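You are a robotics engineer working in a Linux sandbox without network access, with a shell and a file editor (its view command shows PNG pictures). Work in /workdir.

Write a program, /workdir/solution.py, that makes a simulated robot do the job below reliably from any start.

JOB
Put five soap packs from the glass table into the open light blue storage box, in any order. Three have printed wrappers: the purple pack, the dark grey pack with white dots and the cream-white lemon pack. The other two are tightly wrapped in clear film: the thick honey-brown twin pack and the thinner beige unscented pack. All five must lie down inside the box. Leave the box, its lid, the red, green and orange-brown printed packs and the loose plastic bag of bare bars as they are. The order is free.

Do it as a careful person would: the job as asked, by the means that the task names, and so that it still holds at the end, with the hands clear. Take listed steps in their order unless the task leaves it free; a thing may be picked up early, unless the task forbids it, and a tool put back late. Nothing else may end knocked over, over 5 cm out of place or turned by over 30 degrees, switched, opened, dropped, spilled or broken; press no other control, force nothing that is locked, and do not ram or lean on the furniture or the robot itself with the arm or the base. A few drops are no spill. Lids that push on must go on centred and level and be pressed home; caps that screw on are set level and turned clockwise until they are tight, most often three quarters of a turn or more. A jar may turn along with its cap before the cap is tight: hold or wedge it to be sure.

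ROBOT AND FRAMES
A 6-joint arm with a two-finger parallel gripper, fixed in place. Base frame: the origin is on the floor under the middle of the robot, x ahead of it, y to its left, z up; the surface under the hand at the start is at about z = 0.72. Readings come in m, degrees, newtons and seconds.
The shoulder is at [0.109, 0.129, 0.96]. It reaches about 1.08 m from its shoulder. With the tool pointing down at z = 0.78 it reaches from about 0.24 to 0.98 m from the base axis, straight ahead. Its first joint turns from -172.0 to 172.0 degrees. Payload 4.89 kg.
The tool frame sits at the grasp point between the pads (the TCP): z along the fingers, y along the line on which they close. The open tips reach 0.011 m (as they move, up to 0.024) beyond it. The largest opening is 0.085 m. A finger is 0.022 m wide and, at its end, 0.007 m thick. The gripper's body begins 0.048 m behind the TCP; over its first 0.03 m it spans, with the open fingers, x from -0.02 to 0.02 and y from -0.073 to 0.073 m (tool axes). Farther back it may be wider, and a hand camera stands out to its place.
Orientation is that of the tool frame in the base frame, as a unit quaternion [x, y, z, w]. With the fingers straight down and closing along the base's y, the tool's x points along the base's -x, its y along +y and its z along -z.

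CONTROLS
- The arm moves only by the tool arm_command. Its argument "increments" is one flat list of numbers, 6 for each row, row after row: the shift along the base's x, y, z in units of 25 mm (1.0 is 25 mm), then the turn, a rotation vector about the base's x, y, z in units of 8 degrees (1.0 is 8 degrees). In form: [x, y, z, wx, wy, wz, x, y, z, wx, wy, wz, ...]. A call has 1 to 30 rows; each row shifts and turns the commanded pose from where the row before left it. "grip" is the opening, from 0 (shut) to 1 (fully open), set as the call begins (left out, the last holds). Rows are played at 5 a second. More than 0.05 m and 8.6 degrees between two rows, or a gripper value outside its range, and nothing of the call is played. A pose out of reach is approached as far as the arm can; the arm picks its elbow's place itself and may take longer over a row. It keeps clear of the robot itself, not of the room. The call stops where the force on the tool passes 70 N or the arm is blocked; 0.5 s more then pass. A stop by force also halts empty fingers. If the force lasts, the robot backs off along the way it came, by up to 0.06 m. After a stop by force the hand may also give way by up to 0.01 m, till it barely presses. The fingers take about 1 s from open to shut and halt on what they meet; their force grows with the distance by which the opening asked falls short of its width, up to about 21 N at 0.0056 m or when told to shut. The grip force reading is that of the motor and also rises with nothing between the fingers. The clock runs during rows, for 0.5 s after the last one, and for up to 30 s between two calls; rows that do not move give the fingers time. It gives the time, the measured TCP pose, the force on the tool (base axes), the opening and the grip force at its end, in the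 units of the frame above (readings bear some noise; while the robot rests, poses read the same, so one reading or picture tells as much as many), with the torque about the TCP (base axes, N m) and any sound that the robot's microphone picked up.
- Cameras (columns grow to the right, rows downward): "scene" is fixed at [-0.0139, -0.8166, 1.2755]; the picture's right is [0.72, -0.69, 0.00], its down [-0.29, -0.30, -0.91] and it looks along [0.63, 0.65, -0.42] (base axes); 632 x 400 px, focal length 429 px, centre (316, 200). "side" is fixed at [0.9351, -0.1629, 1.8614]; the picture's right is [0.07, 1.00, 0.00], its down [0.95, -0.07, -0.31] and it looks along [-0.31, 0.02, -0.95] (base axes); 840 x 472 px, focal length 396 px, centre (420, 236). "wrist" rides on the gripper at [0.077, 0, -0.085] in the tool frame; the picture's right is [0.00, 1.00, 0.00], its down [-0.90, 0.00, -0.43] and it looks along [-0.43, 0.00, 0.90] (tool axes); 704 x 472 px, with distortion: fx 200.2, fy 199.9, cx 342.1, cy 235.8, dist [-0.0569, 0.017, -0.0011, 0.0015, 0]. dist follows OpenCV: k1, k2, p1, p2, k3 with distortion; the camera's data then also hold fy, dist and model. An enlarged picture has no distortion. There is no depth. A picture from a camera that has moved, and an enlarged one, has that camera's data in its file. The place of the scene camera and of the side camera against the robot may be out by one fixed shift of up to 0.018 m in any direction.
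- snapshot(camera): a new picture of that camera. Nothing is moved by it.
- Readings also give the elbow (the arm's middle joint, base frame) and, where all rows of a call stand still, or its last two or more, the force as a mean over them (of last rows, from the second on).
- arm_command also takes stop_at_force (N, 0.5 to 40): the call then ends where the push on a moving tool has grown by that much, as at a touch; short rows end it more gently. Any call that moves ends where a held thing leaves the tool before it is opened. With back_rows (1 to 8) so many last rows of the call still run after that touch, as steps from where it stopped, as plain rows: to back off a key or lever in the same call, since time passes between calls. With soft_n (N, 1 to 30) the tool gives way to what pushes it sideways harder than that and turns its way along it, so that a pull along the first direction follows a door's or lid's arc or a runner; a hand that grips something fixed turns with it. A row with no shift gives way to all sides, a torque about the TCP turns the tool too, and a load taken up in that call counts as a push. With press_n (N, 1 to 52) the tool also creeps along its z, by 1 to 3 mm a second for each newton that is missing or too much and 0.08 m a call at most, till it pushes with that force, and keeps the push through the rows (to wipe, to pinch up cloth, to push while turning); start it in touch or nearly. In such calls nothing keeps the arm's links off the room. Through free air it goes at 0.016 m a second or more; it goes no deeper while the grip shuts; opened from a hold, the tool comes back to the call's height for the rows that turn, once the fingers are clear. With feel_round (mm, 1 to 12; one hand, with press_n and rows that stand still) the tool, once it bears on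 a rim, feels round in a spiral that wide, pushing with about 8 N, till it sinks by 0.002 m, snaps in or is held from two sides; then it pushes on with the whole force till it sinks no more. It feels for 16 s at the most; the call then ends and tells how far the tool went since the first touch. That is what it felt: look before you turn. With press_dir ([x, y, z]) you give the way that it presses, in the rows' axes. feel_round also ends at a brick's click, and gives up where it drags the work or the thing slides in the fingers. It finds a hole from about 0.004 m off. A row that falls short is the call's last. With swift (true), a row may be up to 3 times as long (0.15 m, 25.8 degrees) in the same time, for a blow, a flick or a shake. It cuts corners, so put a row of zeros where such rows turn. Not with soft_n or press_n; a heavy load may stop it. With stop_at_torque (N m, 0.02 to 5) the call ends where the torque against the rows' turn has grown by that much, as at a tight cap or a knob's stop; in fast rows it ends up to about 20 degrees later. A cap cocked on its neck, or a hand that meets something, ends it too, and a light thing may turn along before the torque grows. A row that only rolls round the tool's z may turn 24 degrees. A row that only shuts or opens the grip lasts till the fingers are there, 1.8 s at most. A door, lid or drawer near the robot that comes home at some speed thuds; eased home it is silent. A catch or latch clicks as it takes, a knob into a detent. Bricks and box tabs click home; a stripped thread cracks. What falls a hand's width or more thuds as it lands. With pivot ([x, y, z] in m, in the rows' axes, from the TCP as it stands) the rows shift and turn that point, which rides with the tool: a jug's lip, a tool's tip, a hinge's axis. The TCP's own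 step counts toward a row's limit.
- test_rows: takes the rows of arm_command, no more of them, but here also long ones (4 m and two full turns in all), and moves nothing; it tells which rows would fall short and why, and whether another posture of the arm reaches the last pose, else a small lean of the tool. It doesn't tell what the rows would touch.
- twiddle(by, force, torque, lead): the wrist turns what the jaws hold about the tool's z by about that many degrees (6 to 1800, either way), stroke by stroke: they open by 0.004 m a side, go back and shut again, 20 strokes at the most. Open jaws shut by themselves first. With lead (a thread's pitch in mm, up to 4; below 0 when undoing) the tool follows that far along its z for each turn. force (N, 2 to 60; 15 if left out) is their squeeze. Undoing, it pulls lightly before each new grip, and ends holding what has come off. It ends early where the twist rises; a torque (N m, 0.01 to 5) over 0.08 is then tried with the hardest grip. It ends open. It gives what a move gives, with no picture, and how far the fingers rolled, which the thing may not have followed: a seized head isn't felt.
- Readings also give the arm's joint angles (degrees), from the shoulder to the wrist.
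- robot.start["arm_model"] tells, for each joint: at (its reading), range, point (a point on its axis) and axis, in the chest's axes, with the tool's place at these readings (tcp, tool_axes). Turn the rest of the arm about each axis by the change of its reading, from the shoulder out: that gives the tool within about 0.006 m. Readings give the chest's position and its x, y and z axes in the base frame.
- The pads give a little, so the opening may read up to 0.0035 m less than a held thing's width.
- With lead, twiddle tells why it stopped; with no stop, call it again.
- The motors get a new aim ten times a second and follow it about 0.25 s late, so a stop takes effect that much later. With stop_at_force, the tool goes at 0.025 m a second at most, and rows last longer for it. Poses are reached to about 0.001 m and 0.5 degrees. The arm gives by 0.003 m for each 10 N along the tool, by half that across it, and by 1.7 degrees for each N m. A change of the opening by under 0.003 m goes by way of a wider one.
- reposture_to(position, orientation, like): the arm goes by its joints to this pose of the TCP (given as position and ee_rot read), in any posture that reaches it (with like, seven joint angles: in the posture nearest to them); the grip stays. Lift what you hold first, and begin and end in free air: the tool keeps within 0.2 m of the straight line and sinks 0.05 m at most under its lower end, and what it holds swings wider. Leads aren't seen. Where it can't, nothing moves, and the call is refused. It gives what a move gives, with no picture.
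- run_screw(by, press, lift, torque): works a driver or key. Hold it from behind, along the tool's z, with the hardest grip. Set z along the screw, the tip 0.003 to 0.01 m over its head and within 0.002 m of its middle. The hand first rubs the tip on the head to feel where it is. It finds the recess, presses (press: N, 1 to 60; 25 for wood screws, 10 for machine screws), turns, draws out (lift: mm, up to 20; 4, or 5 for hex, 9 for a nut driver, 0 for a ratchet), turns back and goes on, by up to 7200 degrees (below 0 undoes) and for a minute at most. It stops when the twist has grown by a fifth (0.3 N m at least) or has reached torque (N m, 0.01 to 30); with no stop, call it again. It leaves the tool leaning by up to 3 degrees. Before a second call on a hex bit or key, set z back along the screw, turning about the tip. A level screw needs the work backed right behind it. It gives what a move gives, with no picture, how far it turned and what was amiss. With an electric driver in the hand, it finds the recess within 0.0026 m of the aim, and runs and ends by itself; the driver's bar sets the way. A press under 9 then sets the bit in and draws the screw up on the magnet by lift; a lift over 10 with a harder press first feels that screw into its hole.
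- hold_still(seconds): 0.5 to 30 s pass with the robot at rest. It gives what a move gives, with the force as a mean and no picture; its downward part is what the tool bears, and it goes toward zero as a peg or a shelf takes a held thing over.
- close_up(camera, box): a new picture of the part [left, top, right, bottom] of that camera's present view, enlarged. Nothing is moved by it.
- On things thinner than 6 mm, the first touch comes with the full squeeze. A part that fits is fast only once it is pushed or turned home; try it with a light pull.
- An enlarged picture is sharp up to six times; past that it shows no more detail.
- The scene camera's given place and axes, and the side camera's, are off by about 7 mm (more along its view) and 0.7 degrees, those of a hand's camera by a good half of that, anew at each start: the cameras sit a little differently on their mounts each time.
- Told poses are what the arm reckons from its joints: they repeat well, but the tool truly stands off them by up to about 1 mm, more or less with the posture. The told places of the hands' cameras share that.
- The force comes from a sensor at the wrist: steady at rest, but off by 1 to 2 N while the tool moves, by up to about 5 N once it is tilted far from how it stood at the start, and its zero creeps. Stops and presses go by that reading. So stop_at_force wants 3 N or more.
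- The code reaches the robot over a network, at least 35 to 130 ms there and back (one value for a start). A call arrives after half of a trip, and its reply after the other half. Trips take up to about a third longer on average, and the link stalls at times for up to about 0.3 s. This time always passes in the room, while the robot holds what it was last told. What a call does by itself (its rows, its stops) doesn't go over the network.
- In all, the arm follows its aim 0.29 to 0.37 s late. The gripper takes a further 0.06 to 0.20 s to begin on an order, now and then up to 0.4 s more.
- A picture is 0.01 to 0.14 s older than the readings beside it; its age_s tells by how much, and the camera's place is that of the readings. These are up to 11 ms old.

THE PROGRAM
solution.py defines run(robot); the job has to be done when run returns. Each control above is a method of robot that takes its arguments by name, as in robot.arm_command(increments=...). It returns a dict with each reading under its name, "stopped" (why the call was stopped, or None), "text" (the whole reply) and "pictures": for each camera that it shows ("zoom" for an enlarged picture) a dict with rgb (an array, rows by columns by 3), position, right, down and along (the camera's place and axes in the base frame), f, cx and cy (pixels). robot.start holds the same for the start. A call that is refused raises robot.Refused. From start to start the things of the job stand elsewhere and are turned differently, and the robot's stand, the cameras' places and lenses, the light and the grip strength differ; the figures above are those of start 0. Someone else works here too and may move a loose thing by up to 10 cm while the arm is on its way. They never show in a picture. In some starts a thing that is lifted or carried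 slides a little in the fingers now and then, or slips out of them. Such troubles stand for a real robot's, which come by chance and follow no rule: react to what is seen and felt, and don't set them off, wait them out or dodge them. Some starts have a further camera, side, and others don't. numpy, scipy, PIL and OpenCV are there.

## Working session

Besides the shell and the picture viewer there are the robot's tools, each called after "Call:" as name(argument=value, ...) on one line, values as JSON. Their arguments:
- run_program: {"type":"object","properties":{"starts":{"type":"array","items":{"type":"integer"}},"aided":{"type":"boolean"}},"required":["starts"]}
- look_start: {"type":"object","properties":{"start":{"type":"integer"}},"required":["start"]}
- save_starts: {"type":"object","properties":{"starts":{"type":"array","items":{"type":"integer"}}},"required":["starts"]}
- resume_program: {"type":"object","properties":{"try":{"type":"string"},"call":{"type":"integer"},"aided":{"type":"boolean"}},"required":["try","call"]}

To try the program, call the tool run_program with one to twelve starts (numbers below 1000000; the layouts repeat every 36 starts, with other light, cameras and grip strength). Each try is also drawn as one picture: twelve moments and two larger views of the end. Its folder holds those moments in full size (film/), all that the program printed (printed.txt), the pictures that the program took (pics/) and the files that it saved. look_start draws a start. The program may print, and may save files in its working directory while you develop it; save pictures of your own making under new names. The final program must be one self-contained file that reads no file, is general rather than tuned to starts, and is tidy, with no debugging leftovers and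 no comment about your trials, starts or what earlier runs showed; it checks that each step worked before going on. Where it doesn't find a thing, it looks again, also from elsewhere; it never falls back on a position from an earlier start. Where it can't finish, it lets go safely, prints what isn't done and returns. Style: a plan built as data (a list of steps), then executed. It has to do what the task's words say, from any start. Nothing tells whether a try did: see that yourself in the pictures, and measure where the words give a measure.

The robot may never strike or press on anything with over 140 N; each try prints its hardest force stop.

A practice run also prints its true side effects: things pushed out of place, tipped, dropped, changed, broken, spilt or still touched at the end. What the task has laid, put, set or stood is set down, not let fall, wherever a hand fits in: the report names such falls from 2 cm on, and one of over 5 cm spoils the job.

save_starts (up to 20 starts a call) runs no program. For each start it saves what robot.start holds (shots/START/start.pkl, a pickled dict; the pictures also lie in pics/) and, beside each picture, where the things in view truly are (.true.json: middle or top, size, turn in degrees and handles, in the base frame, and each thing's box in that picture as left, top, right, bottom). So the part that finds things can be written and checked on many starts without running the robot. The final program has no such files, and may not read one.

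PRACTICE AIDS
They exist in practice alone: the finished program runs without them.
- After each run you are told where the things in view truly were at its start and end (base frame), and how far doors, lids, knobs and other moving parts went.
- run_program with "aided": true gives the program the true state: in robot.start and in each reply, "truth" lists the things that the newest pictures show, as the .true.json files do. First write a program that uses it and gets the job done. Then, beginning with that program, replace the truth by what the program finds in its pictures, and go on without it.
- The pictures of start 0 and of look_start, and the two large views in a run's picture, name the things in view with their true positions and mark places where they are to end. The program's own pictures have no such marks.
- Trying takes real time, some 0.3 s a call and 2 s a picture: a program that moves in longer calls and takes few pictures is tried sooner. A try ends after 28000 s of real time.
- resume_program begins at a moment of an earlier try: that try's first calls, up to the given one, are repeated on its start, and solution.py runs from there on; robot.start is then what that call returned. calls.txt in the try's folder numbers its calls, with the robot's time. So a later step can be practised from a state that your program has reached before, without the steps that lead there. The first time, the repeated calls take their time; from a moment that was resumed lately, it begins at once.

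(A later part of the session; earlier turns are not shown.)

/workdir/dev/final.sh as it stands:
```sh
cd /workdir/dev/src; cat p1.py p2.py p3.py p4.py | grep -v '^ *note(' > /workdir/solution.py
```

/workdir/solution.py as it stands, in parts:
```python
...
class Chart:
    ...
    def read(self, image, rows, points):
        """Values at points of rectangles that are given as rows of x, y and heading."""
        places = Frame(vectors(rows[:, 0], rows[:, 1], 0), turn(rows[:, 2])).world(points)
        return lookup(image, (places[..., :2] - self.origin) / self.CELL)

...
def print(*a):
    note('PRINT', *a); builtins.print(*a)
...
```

Call:
run_program(starts=[150,70064,70057,70054,70053,70083])

```text
start 150: the program ran to its end; ended at 537 s after 285 calls; force stops 0; side effects: none; picture: runs/024_start150/film.png
truly, at the start (base frame, m): twin soap pack middle [0.572, -0.451, 0.751], turned 104.0 degrees; storage box middle [0.903, -0.23, 0.795], turned -65.0 degrees; soap pack middle [0.467, -0.204, 0.735], turned 73.0 degrees; soap pack middle [0.315, -0.161, 0.736], turned 29.0 degrees; soap pack middle [0.583, -0.268, 0.737], turned 91.0 degrees; soap pack middle [0.332, -0.343, 0.734], turned -136.0 degrees
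truly, at the end (base frame, m): twin soap pack middle [0.876, -0.174, 0.789], turned 25.0 degrees; storage box middle [0.903, -0.23, 0.795], turned -65.0 degrees; soap pack middle [0.927, -0.278, 0.839], turned 25.0 degrees; soap pack middle [0.928, -0.283, 0.808], turned -155.0 degrees; soap pack middle [0.925, -0.278, 0.775], turned 26.0 degrees; soap pack middle [0.877, -0.176, 0.834], turned -155.0 degrees; blue box left latch middle [0.837, -0.089, 0.831], turned to 168.0 degrees (shut 0.0, open 168.0); soap pack middle [0.729, -0.134, 0.742], turned -77.0 degrees; soap pack middle [0.648, -0.188, 0.737], turned -66.0 degrees; soap pack middle [0.745, -0.275, 0.737], turned -89.0 degrees; soap pack middle [0.676, -0.305, 0.735], turned -86.0 degrees; soap pack middle [0.873, -0.165, 0.74], turned 25.0 degrees
truly, parts that move: blue box left latch turns from 0 (shut) to 168 (open) degrees: 168 at the start, 168 to 168 on the way, 168 at the end; blue box right latch turns from 0 (shut) to 168 (open) degrees: 168 at the start, 168 to 168 on the way, 168 at the end; lid carry handle turns from 0 (shut) to 90 (open) degrees: -0 at the start, -0 to -0 on the way, -0 at the end
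Trouble: forced.
Trouble: the beige pack slipped out of the fingers.
Trouble: forced.
Trouble: the twin pack slipped out of the fingers.
Trouble: forced.
Trouble: forced.
Trouble: forced.
Trouble: the lemon pack slipped out of the fingers.
All five packs lie in the box.

start 70064: the program ran to its end; ended at 504 s after 263 calls; force stops 0; side effects: none; picture: runs/024_start70064/film.png
truly, at the start (base frame, m): twin soap pack middle [0.649, -0.391, 0.751], turned -10.0 degrees; storage box middle [0.953, -0.18, 0.795], turned -65.0 degrees; soap pack middle [0.44, -0.031, 0.735], turned 12.0 degrees; soap pack middle [0.373, -0.241, 0.736], turned -56.0 degrees; soap pack middle [0.613, -0.267, 0.737], turned 175.0 degrees; soap pack middle [0.382, -0.501, 0.734], turned -145.0 degrees
truly, at the end (base frame, m): twin soap pack middle [0.926, -0.125, 0.789], turned 25.0 degrees; storage box middle [0.953, -0.18, 0.795], turned -65.0 degrees; soap pack middle [0.976, -0.23, 0.839], turned 25.0 degrees; soap pack middle [0.975, -0.232, 0.808], turned -155.0 degrees; soap pack middle [0.973, -0.229, 0.775], turned -156.0 degrees; soap pack middle [0.928, -0.127, 0.834], turned -155.0 degrees; blue box left latch middle [0.887, -0.039, 0.831], turned to 168.0 degrees (shut 0.0, open 168.0); soap pack middle [0.698, -0.138, 0.737], turned -66.0 degrees; soap pack middle [0.779, -0.084, 0.742], turned -77.0 degrees; soap pack middle [0.726, -0.255, 0.735], turned -86.0 degrees; soap pack middle [0.795, -0.225, 0.737], turned -89.0 degrees; soap pack middle [0.923, -0.115, 0.74], turned 25.0 degrees
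truly, parts that move: blue box left latch turns from 0 (shut) to 168 (open) degrees: 168 at the start, 168 to 168 on the way, 168 at the end; lid carry handle turns from 0 (shut) to 90 (open) degrees: -0 at the start, -0 to -0 on the way, -0 at the end; blue box right latch turns from 0 (shut) to 168 (open) degrees: 168 at the start, 168 to 168 on the way, 168 at the end
Trouble: forced.
Trouble: the twin pack is no longer where it was measured.
Trouble: forced.
Trouble: forced.
Trouble: forced.
Trouble: forced.
All five packs lie in the box.

start 70057: the program ran to its end; ended at 520 s after 263 calls; force stops 0; side effects: none; picture: runs/024_start70057/film.png
truly, at the start (base frame, m): twin soap pack middle [0.63, -0.51, 0.751], turned 94.0 degrees; storage box middle [1.003, -0.23, 0.795], turned -65.0 degrees; soap pack middle [0.845, 0.15, 0.735], turned 25.0 degrees; soap pack middle [0.404, -0.083, 0.736], turned -133.0 degrees; soap pack middle [0.683, -0.268, 0.737], turned 91.0 degrees; soap pack middle [0.442, -0.493, 0.734], turned -171.0 degrees
truly, at the end (base frame, m): twin soap pack middle [0.976, -0.174, 0.789], turned 25.0 degrees; storage box middle [1.003, -0.23, 0.795], turned -65.0 degrees; soap pack middle [1.02, -0.274, 0.839], turned 25.0 degrees; soap pack middle [1.023, -0.275, 0.808], turned -155.0 degrees; soap pack middle [1.029, -0.281, 0.775], turned 25.0 degrees; soap pack middle [0.978, -0.176, 0.834], turned -155.0 degrees; soap pack middle [0.748, -0.188, 0.737], turned -66.0 degrees; blue box left latch middle [0.937, -0.089, 0.831], turned to 168.0 degrees (shut 0.0, open 168.0); soap pack middle [0.829, -0.134, 0.742], turned -77.0 degrees; soap pack middle [0.776, -0.305, 0.735], turned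 -86.0 degrees; soap pack middle [0.845, -0.275, 0.737], turned -89.0 degrees
truly, parts that move: blue box left latch turns from 0 (shut) to 168 (open) degrees: 168 at the start, 168 to 168 on the way, 168 at the end; lid carry handle turns from 0 (shut) to 90 (open) degrees: -0 at the start, -0 to -0 on the way, -0 at the end; blue box right latch turns from 0 (shut) to 168 (open) degrees: 168 at the start, 168 to 168 on the way, 168 at the end
Trouble: forced.
Trouble: forced.
Trouble: forced.
Trouble: the purple pack is no longer where it was measured.
Trouble: forced.
Trouble: forced.
All five packs lie in the box.

start 70054: the program ran to its end; ended at 544 s after 305 calls; force stops 0; side effects: none; picture: runs/024_start70054/film.png
truly, at the start (base frame, m): twin soap pack middle [0.658, -0.435, 0.751], turned 22.0 degrees; storage box middle [0.953, -0.23, 0.795], turned -65.0 degrees; soap pack middle [0.498, 0.034, 0.735], turned 16.0 degrees; soap pack middle [0.43, -0.122, 0.736], turned 120.0 degrees; soap pack middle [0.451, -0.374, 0.737], turned -49.0 degrees; soap pack middle [0.51, -0.692, 0.735], turned 3.0 degrees
truly, at the end (base frame, m): twin soap pack middle [0.926, -0.175, 0.789], turned 25.0 degrees; storage box middle [0.953, -0.23, 0.795], turned -65.0 degrees; soap pack middle [0.976, -0.28, 0.839], turned 25.0 degrees; soap pack middle [0.977, -0.282, 0.808], turned 25.0 degrees; soap pack middle [0.974, -0.28, 0.775], turned -155.0 degrees; soap pack middle [0.927, -0.177, 0.834], turned 25.0 degrees; blue box left latch middle [0.887, -0.089, 0.831], turned to 168.0 degrees (shut 0.0, open 168.0); soap pack middle [0.698, -0.188, 0.737], turned -66.0 degrees; soap pack middle [0.779, -0.134, 0.742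], turned -77.0 degrees; soap pack middle [0.726, -0.305, 0.735], turned -86.0 degrees; soap pack middle [0.795, -0.275, 0.737], turned -89.0 degrees; soap pack middle [0.923, -0.165, 0.74], turned 25.0 degrees
truly, parts that move: blue box left latch turns from 0 (shut) to 168 (open) degrees: 168 at the start, 168 to 168 on the way, 168 at the end; lid carry handle turns from 0 (shut) to 90 (open) degrees: -0 at the start, -0 to -0 on the way, -0 at the end; blue box right latch turns from 0 (shut) to 168 (open) degrees: 168 at the start, 168 to 168 on the way, 168 at the end
Trouble: forced.
Trouble: the beige pack slipped out of the fingers.
Trouble: the twin pack slipped out of the fingers.
Trouble: the twin pack is no longer where it was measured.
Trouble: forced.
Trouble: forced.
Trouble: the grey pack slipped out of the fingers.
Trouble: the purple pack slipped out of the fingers.
Trouble: forced.
Trouble: forced.
All five packs lie in the box.

start 70053: the program ran to its end; ended at 528 s after 282 calls; force stops 0; side effects: none; picture: runs/024_start70053/film.png
truly, at the start (base frame, m): twin soap pack middle [0.637, -0.401, 0.751], turned -124.0 degrees; storage box middle [0.953, -0.23, 0.795], turned -65.0 degrees; soap pack middle [0.815, 0.083, 0.735], turned -143.0 degrees; soap pack middle [0.455, -0.195, 0.736], turned -122.0 degrees; soap pack middle [0.633, -0.267, 0.737], turned 91.0 degrees; soap pack middle [0.533, -0.412, 0.735], turned 90.0 degrees
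truly, at the end (base frame, m): twin soap pack middle [0.926, -0.175, 0.789], turned -155.0 degrees; storage box middle [0.953, -0.23, 0.795], turned -65.0 degrees; soap pack middle [0.977, -0.28, 0.839], turned -155.0 degrees; soap pack middle [0.977, -0.282, 0.808], turned -155.0 degrees; soap pack middle [0.975, -0.278, 0.775], turned 25.0 degrees; soap pack middle [0.928, -0.176, 0.834], turned 25.0 degrees; blue box left latch middle [0.887, -0.089, 0.831], turned to 168.0 degrees (shut 0.0, open 168.0); soap pack middle [0.698, -0.188, 0.737], turned -66.0 degrees; soap pack middle [0.779, -0.133, 0.742], turned -77.0 degrees; soap pack middle [0.726, -0.305, 0.735], turned -86.0 degrees; soap pack middle [0.795, -0.275, 0.737], turned -89.0 degrees; soap pack middle [0.923, -0.165, 0.74], turned 25.0 degrees
truly, parts that move: blue box right latch turns from 0 (shut) to 168 (open) degrees: 168 at the start, 168 to 168 on the way, 168 at the end; blue box left latch turns from 0 (shut) to 168 (open) degrees: 168 at the start, 168 to 168 on the way, 168 at the end; lid carry handle turns from 0 (shut) to 90 (open) degrees: -0 at the start, -0 to -0 on the way, -0 at the end
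Trouble: forced.
Trouble: the twin pack is no longer where it was measured.
Trouble: the twin pack slipped out of the fingers.
Trouble: forced.
Trouble: the twin pack slipped out of the fingers.
Trouble: forced.
Trouble: forced.
Trouble: forced.
All five packs lie in the box.

start 70083: the program ran to its end; ended at 540 s after 284 calls; force stops 0; side effects: none; picture: runs/024_start70083/film.png
truly, at the start (base frame, m): twin soap pack middle [0.612, -0.458, 0.751], turned 0.0 degrees; storage box middle [0.903, -0.23, 0.795], turned -65.0 degrees; soap pack middle [0.706, 0.165, 0.735], turned 111.0 degrees; soap pack middle [0.337, -0.331, 0.736], turned 58.0 degrees; soap pack middle [0.583, -0.267, 0.737], turned 91.0 degrees; soap pack middle [0.312, -0.586, 0.734], turned 116.0 degrees
truly, at the end (base frame, m): twin soap pack middle [0.878, -0.173, 0.789], turned 25.0 degrees; storage box middle [0.903, -0.23, 0.795], turned -65.0 degrees; soap pack middle [0.928, -0.279, 0.839], turned 25.0 degrees; soap pack middle [0.927, -0.283, 0.808], turned 25.0 degrees; soap pack middle [0.925, -0.276, 0.775], turned 25.0 degrees; soap pack middle [0.878, -0.176, 0.834], turned -155.0 degrees; blue box left latch middle [0.837, -0.089, 0.831], turned to 168.0 degrees (shut 0.0, open 168.0); soap pack middle [0.729, -0.133, 0.742], turned -77.0 degrees; soap pack middle [0.648, -0.188, 0.737], turned -66.0 degrees; soap pack middle [0.745, -0.275, 0.737], turned -89.0 degrees; soap pack middle [0.677, -0.305, 0.735], turned -86.0 degrees; soap pack middle [0.873, -0.165, 0.74], turned 25.0 degrees
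truly, parts that move: blue box left latch turns from 0 (shut) to 168 (open) degrees: 168 at the start, 168 to 168 on the way, 168 at the end; lid carry handle turns from 0 (shut) to 90 (open) degrees: -0 at the start, -0 to -0 on the way, -0 at the end; blue box right latch turns from 0 (shut) to 168 (open) degrees: 168 at the start, 168 to 168 on the way, 168 at the end
Trouble: forced.
Trouble: forced.
Trouble: the twin pack slipped out of the fingers.
Trouble: forced.
Trouble: forced.
Trouble: forced.
Trouble: the lemon pack slipped out of the fingers.
Trouble: the lemon pack is no longer where it was measured.
All five packs lie in the box.
```

```bash
cd /workdir; sh dev/final.sh; md5sum solution.py; python3 - <<'E'
import glob,re,numpy as np
np.set_printoptions(precision=3,suppress=True)
R={};low=[];lw=[];box=[];ins=[]
for f in sorted(glob.glob('runs/023_*/trace.txt')+glob.glob('runs/024_*/trace.txt')):
    if '023_start150' in f: continue
    L=open(f).read().split('\n'); grp=[]
    for l in L+['']:
        p=l.replace('[',' ').replace(']',' ').split()
        if l.startswith('recognise'): grp.append((float(p[4]),float(p[10]),p[1],float(p[8])>.76 or (p[1]=='lemon' and float(p[6])>.85 and float(p[7])<-.15),f.split('/')[1]))
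        elif grp:
            b=max(grp); R.setdefault(b[2:4],[]).append(b); grp=[]
        if l.startswith('low '): low.append(float(p[2]))
        if l.startswith('lower '): lw.append(float(p[1]))
        if l.startswith('box ') and '024' in f: box.append(float(p[1]))
        if l.startswith('inspect'): ins.append((p[1],float(p[3])))
for k,v in sorted(R.items()):
    ok=[x for x in v if x[0]>.47 and x[1]<5]
    print(k,len(v),'sharp',np.percentile([x[0] for x in ok],[0,10,50]),'colour',np.percentile([x[1] for x in ok],[50,100]),[x for x in v if x not in ok])
print('low',np.sort(low)[:14]); print('lower',np.percentile(lw,[0,5,50,95,100])); print('box',min(box)); print(len(ins),min(ins,key=lambda x:x[1]),{i[0] for i in ins})
E
awk 'length>120' solution.py; python3 - <<'E'
import ast,re
s=open('/workdir/solution.py').read(); t=ast.parse(s)
names=[n.name for n in ast.walk(t) if isinstance(n,(ast.FunctionDef,ast.ClassDef))]+[x.id for n in t.body if isinstance(n,ast.Assign) for tg in n.targets for x in ast.walk(tg) if isinstance(x,ast.Name)]
print([n for n in names if len(re.findall(r'\b'+n+r'\b',s))<2], len(s.split('\n')))
E
```

```text
935a8cf625a2edc666b63802d863f64a  solution.py
('beige', False) 31 sharp [0.58  0.633 0.702] colour [0.515 1.443] []
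('beige', True) 17 sharp [0.593 0.617 0.656] colour [0.87  1.294] []
('grey', False) 29 sharp [0.753 0.785 0.838] colour [0.655 1.54 ] []
('grey', True) 28 sharp [0.548 0.579 0.63 ] colour [1.03  2.273] []
('lemon', False) 28 sharp [0.801 0.85  0.888] colour [0.592 1.523] []
('lemon', True) 23 sharp [0.78  0.782 0.833] colour [1.151 2.265] []
('purple', False) 29 sharp [0.86  0.873 0.887] colour [0.604 1.48 ] []
('purple', True) 33 sharp [0.786 0.82  0.838] colour [1.075 1.475] []
('twin', False) 45 sharp [0.705 0.735 0.751] colour [0.522 2.092] []
('twin', True) 17 sharp [0.557 0.579 0.618] colour [0.799 1.415] []
low [0.135 0.163 0.188 0.246 0.328 0.349 0.421 0.588 0.609 0.616 0.628 0.64
 0.655 0.656]
lower [-0.007 -0.002  0.     0.009  0.014]
box 0.5883
34 ('red', 0.8093) {'red'}
['run'] 1378
```

Call:
run_program(starts=[90000,90001,90002,90003,90004,90005,90006,90007,90008,90009,90010,90011])

```text
start 90000: the program ran to its end; ended at 297 s after 144 calls; force stops 0; side effects: none; picture: runs/025_start90000/film.png
truly, at the start (base frame, m): twin soap pack middle [0.579, -0.454, 0.751], turned 91.0 degrees; storage box middle [0.903, -0.18, 0.795], turned -65.0 degrees; soap pack middle [0.644, 0.168, 0.735], turned 111.0 degrees; soap pack middle [0.346, -0.076, 0.736], turned 68.0 degrees; soap pack middle [0.553, -0.28, 0.737], turned -21.0 degrees; soap pack middle [0.409, -0.456, 0.734], turned -169.0 degrees
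truly, at the end (base frame, m): twin soap pack middle [0.877, -0.124, 0.789], turned 25.0 degrees; storage box middle [0.903, -0.18, 0.795], turned -65.0 degrees; soap pack middle [0.904, -0.179, 0.738], turned 25.0 degrees; soap pack middle [0.917, -0.207, 0.806], turned 25.0 degrees; soap pack middle [0.916, -0.207, 0.773], turned 25.0 degrees; soap pack middle [0.879, -0.126, 0.834], turned -155.0 degrees; blue box left latch middle [0.837, -0.039, 0.831], turned to 168.0 degrees (shut 0.0, open 168.0); soap pack middle [0.729, -0.083, 0.742], turned -77.0 degrees; soap pack middle [0.648, -0.138, 0.737], turned -66.0 degrees; soap pack middle [0.745, -0.225, 0.737], turned -89.0 degrees; soap pack middle [0.676, -0.255, 0.735], turned -86.0 degrees; soap pack middle [0.872, -0.113, 0.74], turned 25.0 degrees
truly, parts that move: blue box left latch turns from 0 (shut) to 168 (open) degrees: 168 at the start, 168 to 168 on the way, 168 at the end; blue box right latch turns from 0 (shut) to 168 (open) degrees: 168 at the start, 168 to 168 on the way, 168 at the end; lid carry handle turns from 0 (shut) to 90 (open) degrees: -0 at the start, -0 to -0 on the way, -0 at the end
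All five packs lie in the box.

start 90001: the program ran to its end; ended at 345 s after 178 calls; force stops 0; side effects: none; picture: runs/025_start90001/film.png
truly, at the start (base frame, m): twin soap pack middle [0.63, -0.51, 0.751], turned 94.0 degrees; storage box middle [1.003, -0.23, 0.795], turned -65.0 degrees; soap pack middle [0.845, 0.15, 0.735], turned 25.0 degrees; soap pack middle [0.404, -0.083, 0.736], turned -133.0 degrees; soap pack middle [0.683, -0.268, 0.737], turned 91.0 degrees; soap pack middle [0.442, -0.493, 0.734], turned -171.0 degrees; soap pack middle [0.748, -0.188, 0.737], turned -66.0 degrees; soap pack middle [0.776, -0.305, 0.735], turned -86.0 degrees
truly, at the end (base frame, m): twin soap pack middle [0.979, -0.179, 0.789], turned 25.0 degrees; storage box middle [1.003, -0.23, 0.795], turned -65.0 degrees; soap pack middle [1.004, -0.23, 0.738], turned 26.0 degrees; soap pack middle [1.015, -0.257, 0.806], turned -155.0 degrees; soap pack middle [1.017, -0.259, 0.773], turned 25.0 degrees; soap pack middle [0.977, -0.179, 0.834], turned -154.0 degrees; soap pack middle [0.748, -0.188, 0.737], turned -66.0 degrees; blue box left latch middle [0.937, -0.089, 0.831], turned to 168.0 degrees (shut 0.0, open 168.0); soap pack middle [0.829, -0.134, 0.742], turned -77.0 degrees; soap pack middle [0.776, -0.305, 0.735], turned -86.0 degrees; soap pack middle [0.845, -0.275, 0.737], turned -89.0 degrees
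truly, parts that move: blue box left latch turns from 0 (shut) to 168 (open) degrees: 168 at the start, 168 to 168 on the way, 168 at the end; blue box right latch turns from 0 (shut) to 168 (open) degrees: 168 at the start, 168 to 168 on the way, 168 at the end; lid carry handle turns from 0 (shut) to 90 (open) degrees: -0 at the start, -0 to -0 on the way, -0 at the end
Trouble: the beige pack slipped out of the fingers.
Trouble: the purple pack slipped out of the fingers.
All five packs lie in the box.

start 90002: the program ran to its end; ended at 324 s after 157 calls; force stops 0; side effects: none; picture: runs/025_start90002/film.png
truly, at the start (base frame, m): twin soap pack middle [0.456, -0.492, 0.751], turned 175.0 degrees; storage box middle [0.953, -0.23, 0.795], turned -65.0 degrees; soap pack middle [0.686, 0.128, 0.735], turned 1.0 degrees; soap pack middle [0.395, -0.087, 0.736], turned 39.0 degrees; soap pack middle [0.496, -0.199, 0.737], turned 0.0 degrees; soap pack middle [0.601, -0.648, 0.735], turned 158.0 degrees
truly, at the end (base frame, m): twin soap pack middle [0.928, -0.174, 0.789], turned -154.0 degrees; storage box middle [0.953, -0.23, 0.795], turned -65.0 degrees; soap pack middle [0.953, -0.228, 0.738], turned -155.0 degrees; soap pack middle [0.967, -0.256, 0.806], turned 25.0 degrees; soap pack middle [0.965, -0.256, 0.773], turned 25.0 degrees; soap pack middle [0.928, -0.177, 0.834], turned -155.0 degrees; blue box left latch middle [0.887, -0.089, 0.831], turned to 168.0 degrees (shut 0.0, open 168.0); soap pack middle [0.698, -0.188, 0.737], turned -66.0 degrees; soap pack middle [0.779, -0.133, 0.742], turned -77.0 degrees; soap pack middle [0.726, -0.305, 0.735], turned -86.0 degrees; soap pack middle [0.795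, -0.275, 0.737], turned -89.0 degrees; soap pack middle [0.922, -0.162, 0.74], turned 24.0 degrees
truly, parts that move: blue box right latch turns from 0 (shut) to 168 (open) degrees: 168 at the start, 168 to 168 on the way, 168 at the end; blue box left latch turns from 0 (shut) to 168 (open) degrees: 168 at the start, 168 to 168 on the way, 168 at the end; lid carry handle turns from 0 (shut) to 90 (open) degrees: -0 at the start, -0 to -0 on the way, -0 at the end
Trouble: the grey pack slipped out of the fingers.
All five packs lie in the box.

start 90003: the program ran to its end; ended at 290 s after 147 calls; force stops 0; side effects: none; picture: runs/025_start90003/film.png
truly, at the start (base frame, m): twin soap pack middle [0.692, -0.537, 0.751], turned -97.0 degrees; storage box middle [1.003, -0.18, 0.795], turned -65.0 degrees; soap pack middle [0.826, 0.091, 0.735], turned 115.0 degrees; soap pack middle [0.635, -0.058, 0.736], turned 79.0 degrees; soap pack middle [0.683, -0.217, 0.737], turned 91.0 degrees; soap pack middle [0.527, -0.586, 0.734], turned 87.0 degrees
truly, at the end (base frame, m): twin soap pack middle [0.978, -0.129, 0.789], turned -154.0 degrees; storage box middle [1.003, -0.18, 0.795], turned -65.0 degrees; soap pack middle [1.003, -0.181, 0.738], turned 25.0 degrees; soap pack middle [1.016, -0.207, 0.806], turned 25.0 degrees; soap pack middle [1.016, -0.205, 0.773], turned 25.0 degrees; soap pack middle [0.978, -0.127, 0.834], turned 25.0 degrees; soap pack middle [0.748, -0.138, 0.737], turned -66.0 degrees; blue box left latch middle [0.937, -0.039, 0.831], turned to 168.0 degrees (shut 0.0, open 168.0); soap pack middle [0.829, -0.083, 0.742], turned -77.0 degrees; soap pack middle [0.776, -0.255, 0.735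], turned -86.0 degrees; soap pack middle [0.845, -0.225, 0.737], turned -89.0 degrees
truly, parts that move: blue box left latch turns from 0 (shut) to 168 (open) degrees: 168 at the start, 168 to 168 on the way, 168 at the end; blue box right latch turns from 0 (shut) to 168 (open) degrees: 168 at the start, 168 to 168 on the way, 168 at the end; lid carry handle turns from 0 (shut) to 90 (open) degrees: -0 at the start, -0 to -0 on the way, -0 at the end
All five packs lie in the box.

start 90004: the program ran to its end; ended at 327 s after 155 calls; force stops 0; side effects: none; picture: runs/025_start90004/film.png
truly, at the start (base frame, m): twin soap pack middle [0.391, -0.258, 0.751], turned 135.0 degrees; storage box middle [0.865, -0.553, 0.795], turned -110.0 degrees; soap pack middle [0.721, -0.012, 0.735], turned -176.0 degrees; soap pack middle [0.499, -0.015, 0.736], turned 34.0 degrees; soap pack middle [0.612, -0.354, 0.737], turned 46.0 degrees; soap pack middle [0.309, -0.367, 0.734], turned 61.0 degrees
truly, at the end (base frame, m): twin soap pack middle [0.884, -0.495, 0.789], turned -20.0 degrees; storage box middle [0.865, -0.553, 0.795], turned -110.0 degrees; soap pack middle [0.865, -0.555, 0.738], turned 161.0 degrees; soap pack middle [0.854, -0.58, 0.807], turned -20.0 degrees; soap pack middle [0.856, -0.581, 0.773], turned -20.0 degrees; soap pack middle [0.883, -0.496, 0.834], turned -20.0 degrees; soap pack middle [0.714, -0.343, 0.737], turned -111.0 degrees; soap pack middle [0.652, -0.446, 0.735], turned -131.0 degrees; soap pack middle [0.81, -0.362, 0.742], turned -122.0 degrees; soap pack middle [0.721, -0.474, 0.737], turned -134.0 degrees; blue box left latch middle [0.918, -0.407, 0.831], turned to 168.0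 degrees (shut 0.0, open 168.0)
truly, parts that move: blue box left latch turns from 0 (shut) to 168 (open) degrees: 168 at the start, 168 to 168 on the way, 168 at the end; lid carry handle turns from 0 (shut) to 90 (open) degrees: -0 at the start, -0 to -0 on the way, -0 at the end; blue box right latch turns from 0 (shut) to 168 (open) degrees: 168 at the start, 168 to 168 on the way, 168 at the end
Trouble: the twin pack is no longer where it was measured.
All five packs lie in the box.

start 90005: the program ran to its end; ended at 324 s after 170 calls; force stops 0; side effects: none; picture: runs/025_start90005/film.png
truly, at the start (base frame, m): twin soap pack middle [0.731, -0.387, 0.751], turned -23.0 degrees; storage box middle [1.003, -0.18, 0.795], turned -65.0 degrees; soap pack middle [0.822, 0.226, 0.735], turned 176.0 degrees; soap pack middle [0.484, -0.231, 0.736], turned 132.0 degrees; soap pack middle [0.683, -0.217, 0.737], turned 91.0 degrees; soap pack middle [0.491, -0.445, 0.734], turned -121.0 degrees
truly, at the end (base frame, m): twin soap pack middle [0.977, -0.122, 0.789], turned 25.0 degrees; storage box middle [1.003, -0.18, 0.795], turned -65.0 degrees; soap pack middle [1.003, -0.18, 0.738], turned -155.0 degrees; soap pack middle [1.016, -0.207, 0.806], turned 24.0 degrees; soap pack middle [1.015, -0.205, 0.773], turned 26.0 degrees; soap pack middle [0.977, -0.127, 0.834], turned -155.0 degrees; soap pack middle [0.748, -0.138, 0.737], turned -66.0 degrees; blue box left latch middle [0.937, -0.039, 0.831], turned to 168.0 degrees (shut 0.0, open 168.0); soap pack middle [0.829, -0.083, 0.742], turned -77.0 degrees; soap pack middle [0.776, -0.255, 0.735], turned -86.0 degrees; soap pack middle [0.845, -0.225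, 0.737], turned -89.0 degrees
truly, parts that move: blue box left latch turns from 0 (shut) to 168 (open) degrees: 168 at the start, 168 to 168 on the way, 168 at the end; lid carry handle turns from 0 (shut) to 90 (open) degrees: -0 at the start, -0 to -0 on the way, -0 at the end
Trouble: the lemon pack slipped out of the fingers.
Trouble: the lemon pack is no longer where it was measured.
All five packs lie in the box.

start 90006: the program ran to its end; ended at 304 s after 154 calls; force stops 0; side effects: none; picture: runs/025_start90006/film.png
truly, at the start (base frame, m): twin soap pack middle [0.572, -0.451, 0.751], turned 104.0 degrees; storage box middle [0.903, -0.23, 0.795], turned -65.0 degrees; soap pack middle [0.467, -0.204, 0.735], turned 73.0 degrees; soap pack middle [0.315, -0.161, 0.736], turned 29.0 degrees; soap pack middle [0.583, -0.267, 0.737], turned 91.0 degrees; soap pack middle [0.332, -0.343, 0.734], turned -136.0 degrees; soap pack middle [0.676, -0.305, 0.735], turned -86.0 degrees; soap pack middle [0.648, -0.188, 0.737], turned -66.0 degrees; bare soap bar middle [0.711, -0.566, 0.764], turned -20.0 degrees
truly, at the end (base frame, m): twin soap pack middle [0.876, -0.174, 0.789], turned 25.0 degrees; storage box middle [0.903, -0.23, 0.795], turned -65.0 degrees; soap pack middle [0.901, -0.229, 0.738], turned 25.0 degrees; soap pack middle [0.916, -0.255, 0.806], turned -155.0 degrees; soap pack middle [0.915, -0.256, 0.773], turned 25.0 degrees; soap pack middle [0.876, -0.176, 0.834], turned -155.0 degrees; blue box left latch middle [0.837, -0.089, 0.831], turned to 168.0 degrees (shut 0.0, open 168.0); soap pack middle [0.729, -0.133, 0.742], turned -77.0 degrees; soap pack middle [0.648, -0.188, 0.737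], turned -66.0 degrees; soap pack middle [0.745, -0.275, 0.737], turned -89.0 degrees; soap pack middle [0.676, -0.305, 0.735], turned -86.0 degrees; soap pack middle [0.871, -0.161, 0.74], turned 24.0 degrees
truly, parts that move: blue box left latch turns from 0 (shut) to 168 (open) degrees: 168 at the start, 168 to 168 on the way, 168 at the end; blue box right latch turns from 0 (shut) to 168 (open) degrees: 168 at the start, 168 to 168 on the way, 168 at the end; lid carry handle turns from 0 (shut) to 90 (open) degrees: -0 at the start, -0 to -0 on the way, -0 at the end
Trouble: the lemon pack is no longer where it was measured.
All five packs lie in the box.

start 90007: the program ran to its end; ended at 368 s after 176 calls; force stops 0; side effects: none; picture: runs/025_start90007/film.png
truly, at the start (base frame, m): twin soap pack middle [0.698, -0.389, 0.751], turned -153.0 degrees; storage box middle [1.003, -0.18, 0.795], turned -65.0 degrees; soap pack middle [0.544, -0.047, 0.735], turned 168.0 degrees; soap pack middle [0.4, -0.166, 0.736], turned 6.0 degrees; soap pack middle [0.683, -0.218, 0.737], turned 91.0 degrees; soap pack middle [0.455, -0.319, 0.734], turned -40.0 degrees; soap pack middle [0.748, -0.138, 0.737], turned -66.0 degrees
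truly, at the end (base frame, m): twin soap pack middle [0.976, -0.125, 0.789], turned -155.0 degrees; storage box middle [1.003, -0.18, 0.795], turned -65.0 degrees; soap pack middle [1.001, -0.179, 0.738], turned 25.0 degrees; soap pack middle [1.016, -0.207, 0.806], turned 25.0 degrees; soap pack middle [1.015, -0.205, 0.773], turned 25.0 degrees; soap pack middle [0.979, -0.126, 0.834], turned 25.0 degrees; soap pack middle [0.748, -0.138, 0.737], turned -66.0 degrees; blue box left latch middle [0.937, -0.039, 0.831], turned to 168.0 degrees (shut 0.0, open 168.0); soap pack middle [0.829, -0.084, 0.742], turned -77.0 degrees; soap pack middle [0.776, -0.255, 0.735], turned -86.0 degrees; soap pack middle [0.845, -0.225, 0.737], turned -89.0 degrees
truly, parts that move: blue box left latch turns from 0 (shut) to 168 (open) degrees: 168 at the start, 168 to 168 on the way, 168 at the end; lid carry handle turns from 0 (shut) to 90 (open) degrees: -0 at the start, -0 to -0 on the way, -0 at the end
Trouble: the purple pack slipped out of the fingers.
Trouble: the purple pack slipped out of the fingers.
All five packs lie in the box.

start 90008: the program ran to its end; ended at 334 s after 159 calls; force stops 0; side effects: none; picture: runs/025_start90008/film.png
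truly, at the start (base frame, m): twin soap pack middle [0.649, -0.391, 0.751], turned -10.0 degrees; storage box middle [0.953, -0.18, 0.795], turned -65.0 degrees; soap pack middle [0.44, -0.031, 0.735], turned 12.0 degrees; soap pack middle [0.373, -0.241, 0.736], turned -56.0 degrees; soap pack middle [0.613, -0.267, 0.737], turned 175.0 degrees; soap pack middle [0.382, -0.501, 0.734], turned -145.0 degrees; soap pack middle [0.698, -0.138, 0.737], turned -66.0 degrees; soap pack middle [0.726, -0.255, 0.735], turned -86.0 degrees; soap pack middle [0.795, -0.225, 0.737], turned -89.0 degrees; soap pack middle [0.779, -0.084, 0.742], turned -77.0 degrees
truly, at the end (base frame, m): twin soap pack middle [0.926, -0.124, 0.789], turned 25.0 degrees; storage box middle [0.953, -0.18, 0.795], turned -65.0 degrees; soap pack middle [0.952, -0.179, 0.738], turned 25.0 degrees; soap pack middle [0.967, -0.207, 0.806], turned -155.0 degrees; soap pack middle [0.966, -0.206, 0.773], turned -155.0 degrees; soap pack middle [0.927, -0.126, 0.834], turned -155.0 degrees; blue box left latch middle [0.887, -0.039, 0.831], turned to 168.0 degrees (shut 0.0, open 168.0); soap pack middle [0.698, -0.138, 0.737], turned -66.0 degrees; soap pack middle [0.779, -0.084, 0.742], turned -77.0 degrees; soap pack middle [0.726, -0.255, 0.735], turned -86.0 degrees; soap pack middle [0.795, -0.225, 0.737], turned -89.0 degrees; soap pack middle [0.921, -0.111, 0.74], turned 24.0 degrees
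truly, parts that move: blue box left latch turns from 0 (shut) to 168 (open) degrees: 168 at the start, 168 to 168 on the way, 168 at the end; lid carry handle turns from 0 (shut) to 90 (open) degrees: -0 at the start, -0 to -0 on the way, -0 at the end; blue box right latch turns from 0 (shut) to 168 (open) degrees: 168 at the start, 168 to 168 on the way, 168 at the end
Trouble: the grey pack slipped out of the fingers.
All five packs lie in the box.

start 90009: the program ran to its end; ended at 281 s after 143 calls; force stops 0; side effects: none; picture: runs/025_start90009/film.png
truly, at the start (base frame, m): twin soap pack middle [0.492, -0.464, 0.751], turned -7.0 degrees; storage box middle [0.953, -0.23, 0.795], turned -65.0 degrees; soap pack middle [0.761, 0.158, 0.735], turned -106.0 degrees; soap pack middle [0.412, -0.132, 0.736], turned -61.0 degrees; soap pack middle [0.603, -0.343, 0.737], turned -175.0 degrees; soap pack middle [0.341, -0.544, 0.734], turned 65.0 degrees
truly, at the end (base frame, m): twin soap pack middle [0.927, -0.175, 0.789], turned 26.0 degrees; storage box middle [0.953, -0.23, 0.795], turned -65.0 degrees; soap pack middle [0.953, -0.23, 0.738], turned -155.0 degrees; soap pack middle [0.968, -0.257, 0.806], turned -155.0 degrees; soap pack middle [0.968, -0.259, 0.773], turned -155.0 degrees; soap pack middle [0.928, -0.177, 0.834], turned 25.0 degrees; blue box left latch middle [0.887, -0.089, 0.831], turned to 168.0 degrees (shut 0.0, open 168.0); soap pack middle [0.698, -0.188, 0.737], turned -66.0 degrees; soap pack middle [0.779, -0.134, 0.742], turned -77.0 degrees; soap pack middle [0.726, -0.305, 0.735], turned -86.0 degrees; soap pack middle [0.795, -0.275, 0.737], turned -89.0 degrees; soap pack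 middle [0.921, -0.161, 0.74], turned 24.0 degrees
truly, parts that move: blue box left latch turns from 0 (shut) to 168 (open) degrees: 168 at the start, 168 to 168 on the way, 168 at the end; blue box right latch turns from 0 (shut) to 168 (open) degrees: 168 at the start, 168 to 168 on the way, 168 at the end; lid carry handle turns from 0 (shut) to 90 (open) degrees: -0 at the start, -0 to -0 on the way, -0 at the end
All five packs lie in the box.

start 90010: the program ran to its end; ended at 316 s after 154 calls; force stops 0; side effects: none; picture: runs/025_start90010/film.png
truly, at the start (base frame, m): twin soap pack middle [0.62, -0.449, 0.751], turned -176.0 degrees; storage box middle [0.903, -0.23, 0.795], turned -65.0 degrees; soap pack middle [0.74, 0.089, 0.735], turned -178.0 degrees; soap pack middle [0.308, -0.143, 0.736], turned -106.0 degrees; soap pack middle [0.441, -0.234, 0.737], turned 178.0 degrees; soap pack middle [0.303, -0.306, 0.734], turned 150.0 degrees
truly, at the end (base frame, m): twin soap pack middle [0.876, -0.174, 0.789], turned -155.0 degrees; storage box middle [0.903, -0.23, 0.795], turned -65.0 degrees; soap pack middle [0.903, -0.228, 0.738], turned 25.0 degrees; soap pack middle [0.915, -0.257, 0.806], turned -155.0 degrees; soap pack middle [0.915, -0.257, 0.773], turned -155.0 degrees; soap pack middle [0.878, -0.175, 0.834], turned -155.0 degrees; blue box left latch middle [0.837, -0.089, 0.831], turned to 168.0 degrees (shut 0.0, open 168.0); soap pack middle [0.729, -0.133, 0.742], turned -77.0 degrees; soap pack middle [0.648, -0.188, 0.737], turned -66.0 degrees; soap pack middle [0.745, -0.275, 0.737], turned -89.0 degrees; soap pack middle [0.676, -0.305, 0.735], turned -86.0 degrees; soap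 pack middle [0.872, -0.162, 0.74], turned 24.0 degrees
truly, parts that move: blue box left latch turns from 0 (shut) to 168 (open) degrees: 168 at the start, 168 to 168 on the way, 168 at the end; blue box right latch turns from 0 (shut) to 168 (open) degrees: 168 at the start, 168 to 168 on the way, 168 at the end; lid carry handle turns from 0 (shut) to 90 (open) degrees: -0 at the start, -0 to -0 on the way, -0 at the end
Trouble: the grey pack is no longer where it was measured.
All five packs lie in the box.

start 90011: the program ran to its end; ended at 289 s after 140 calls; force stops 0; side effects: none; picture: runs/025_start90011/film.png
truly, at the start (base frame, m): twin soap pack middle [0.637, -0.351, 0.751], turned -124.0 degrees; storage box middle [0.953, -0.18, 0.795], turned -65.0 degrees; soap pack middle [0.435, 0.072, 0.735], turned -35.0 degrees; soap pack middle [0.5, -0.118, 0.736], turned -128.0 degrees; soap pack middle [0.633, -0.218, 0.737], turned 91.0 degrees; soap pack middle [0.409, -0.558, 0.734], turned -74.0 degrees
truly, at the end (base frame, m): twin soap pack middle [0.925, -0.122, 0.789], turned -155.0 degrees; storage box middle [0.953, -0.18, 0.795], turned -65.0 degrees; soap pack middle [0.952, -0.178, 0.738], turned -155.0 degrees; soap pack middle [0.966, -0.206, 0.806], turned -155.0 degrees; soap pack middle [0.963, -0.206, 0.773], turned 25.0 degrees; soap pack middle [0.926, -0.126, 0.834], turned -155.0 degrees; blue box left latch middle [0.887, -0.039, 0.831], turned to 168.0 degrees (shut 0.0, open 168.0); soap pack middle [0.698, -0.138, 0.737], turned -66.0 degrees; soap pack middle [0.779, -0.084, 0.742], turned -77.0 degrees; soap pack middle [0.726, -0.255, 0.735], turned -86.0 degrees; soap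 pack middle [0.795, -0.225, 0.737], turned -89.0 degrees; soap pack middle [0.921, -0.111, 0.74], turned 24.0 degrees
truly, parts that move: blue box left latch turns from 0 (shut) to 168 (open) degrees: 168 at the start, 168 to 168 on the way, 168 at the end; blue box right latch turns from 0 (shut) to 168 (open) degrees: 168 at the start, 168 to 168 on the way, 168 at the end; lid carry handle turns from 0 (shut) to 90 (open) degrees: -0 at the start, -0 to -0 on the way, -0 at the end
All five packs lie in the box.
```

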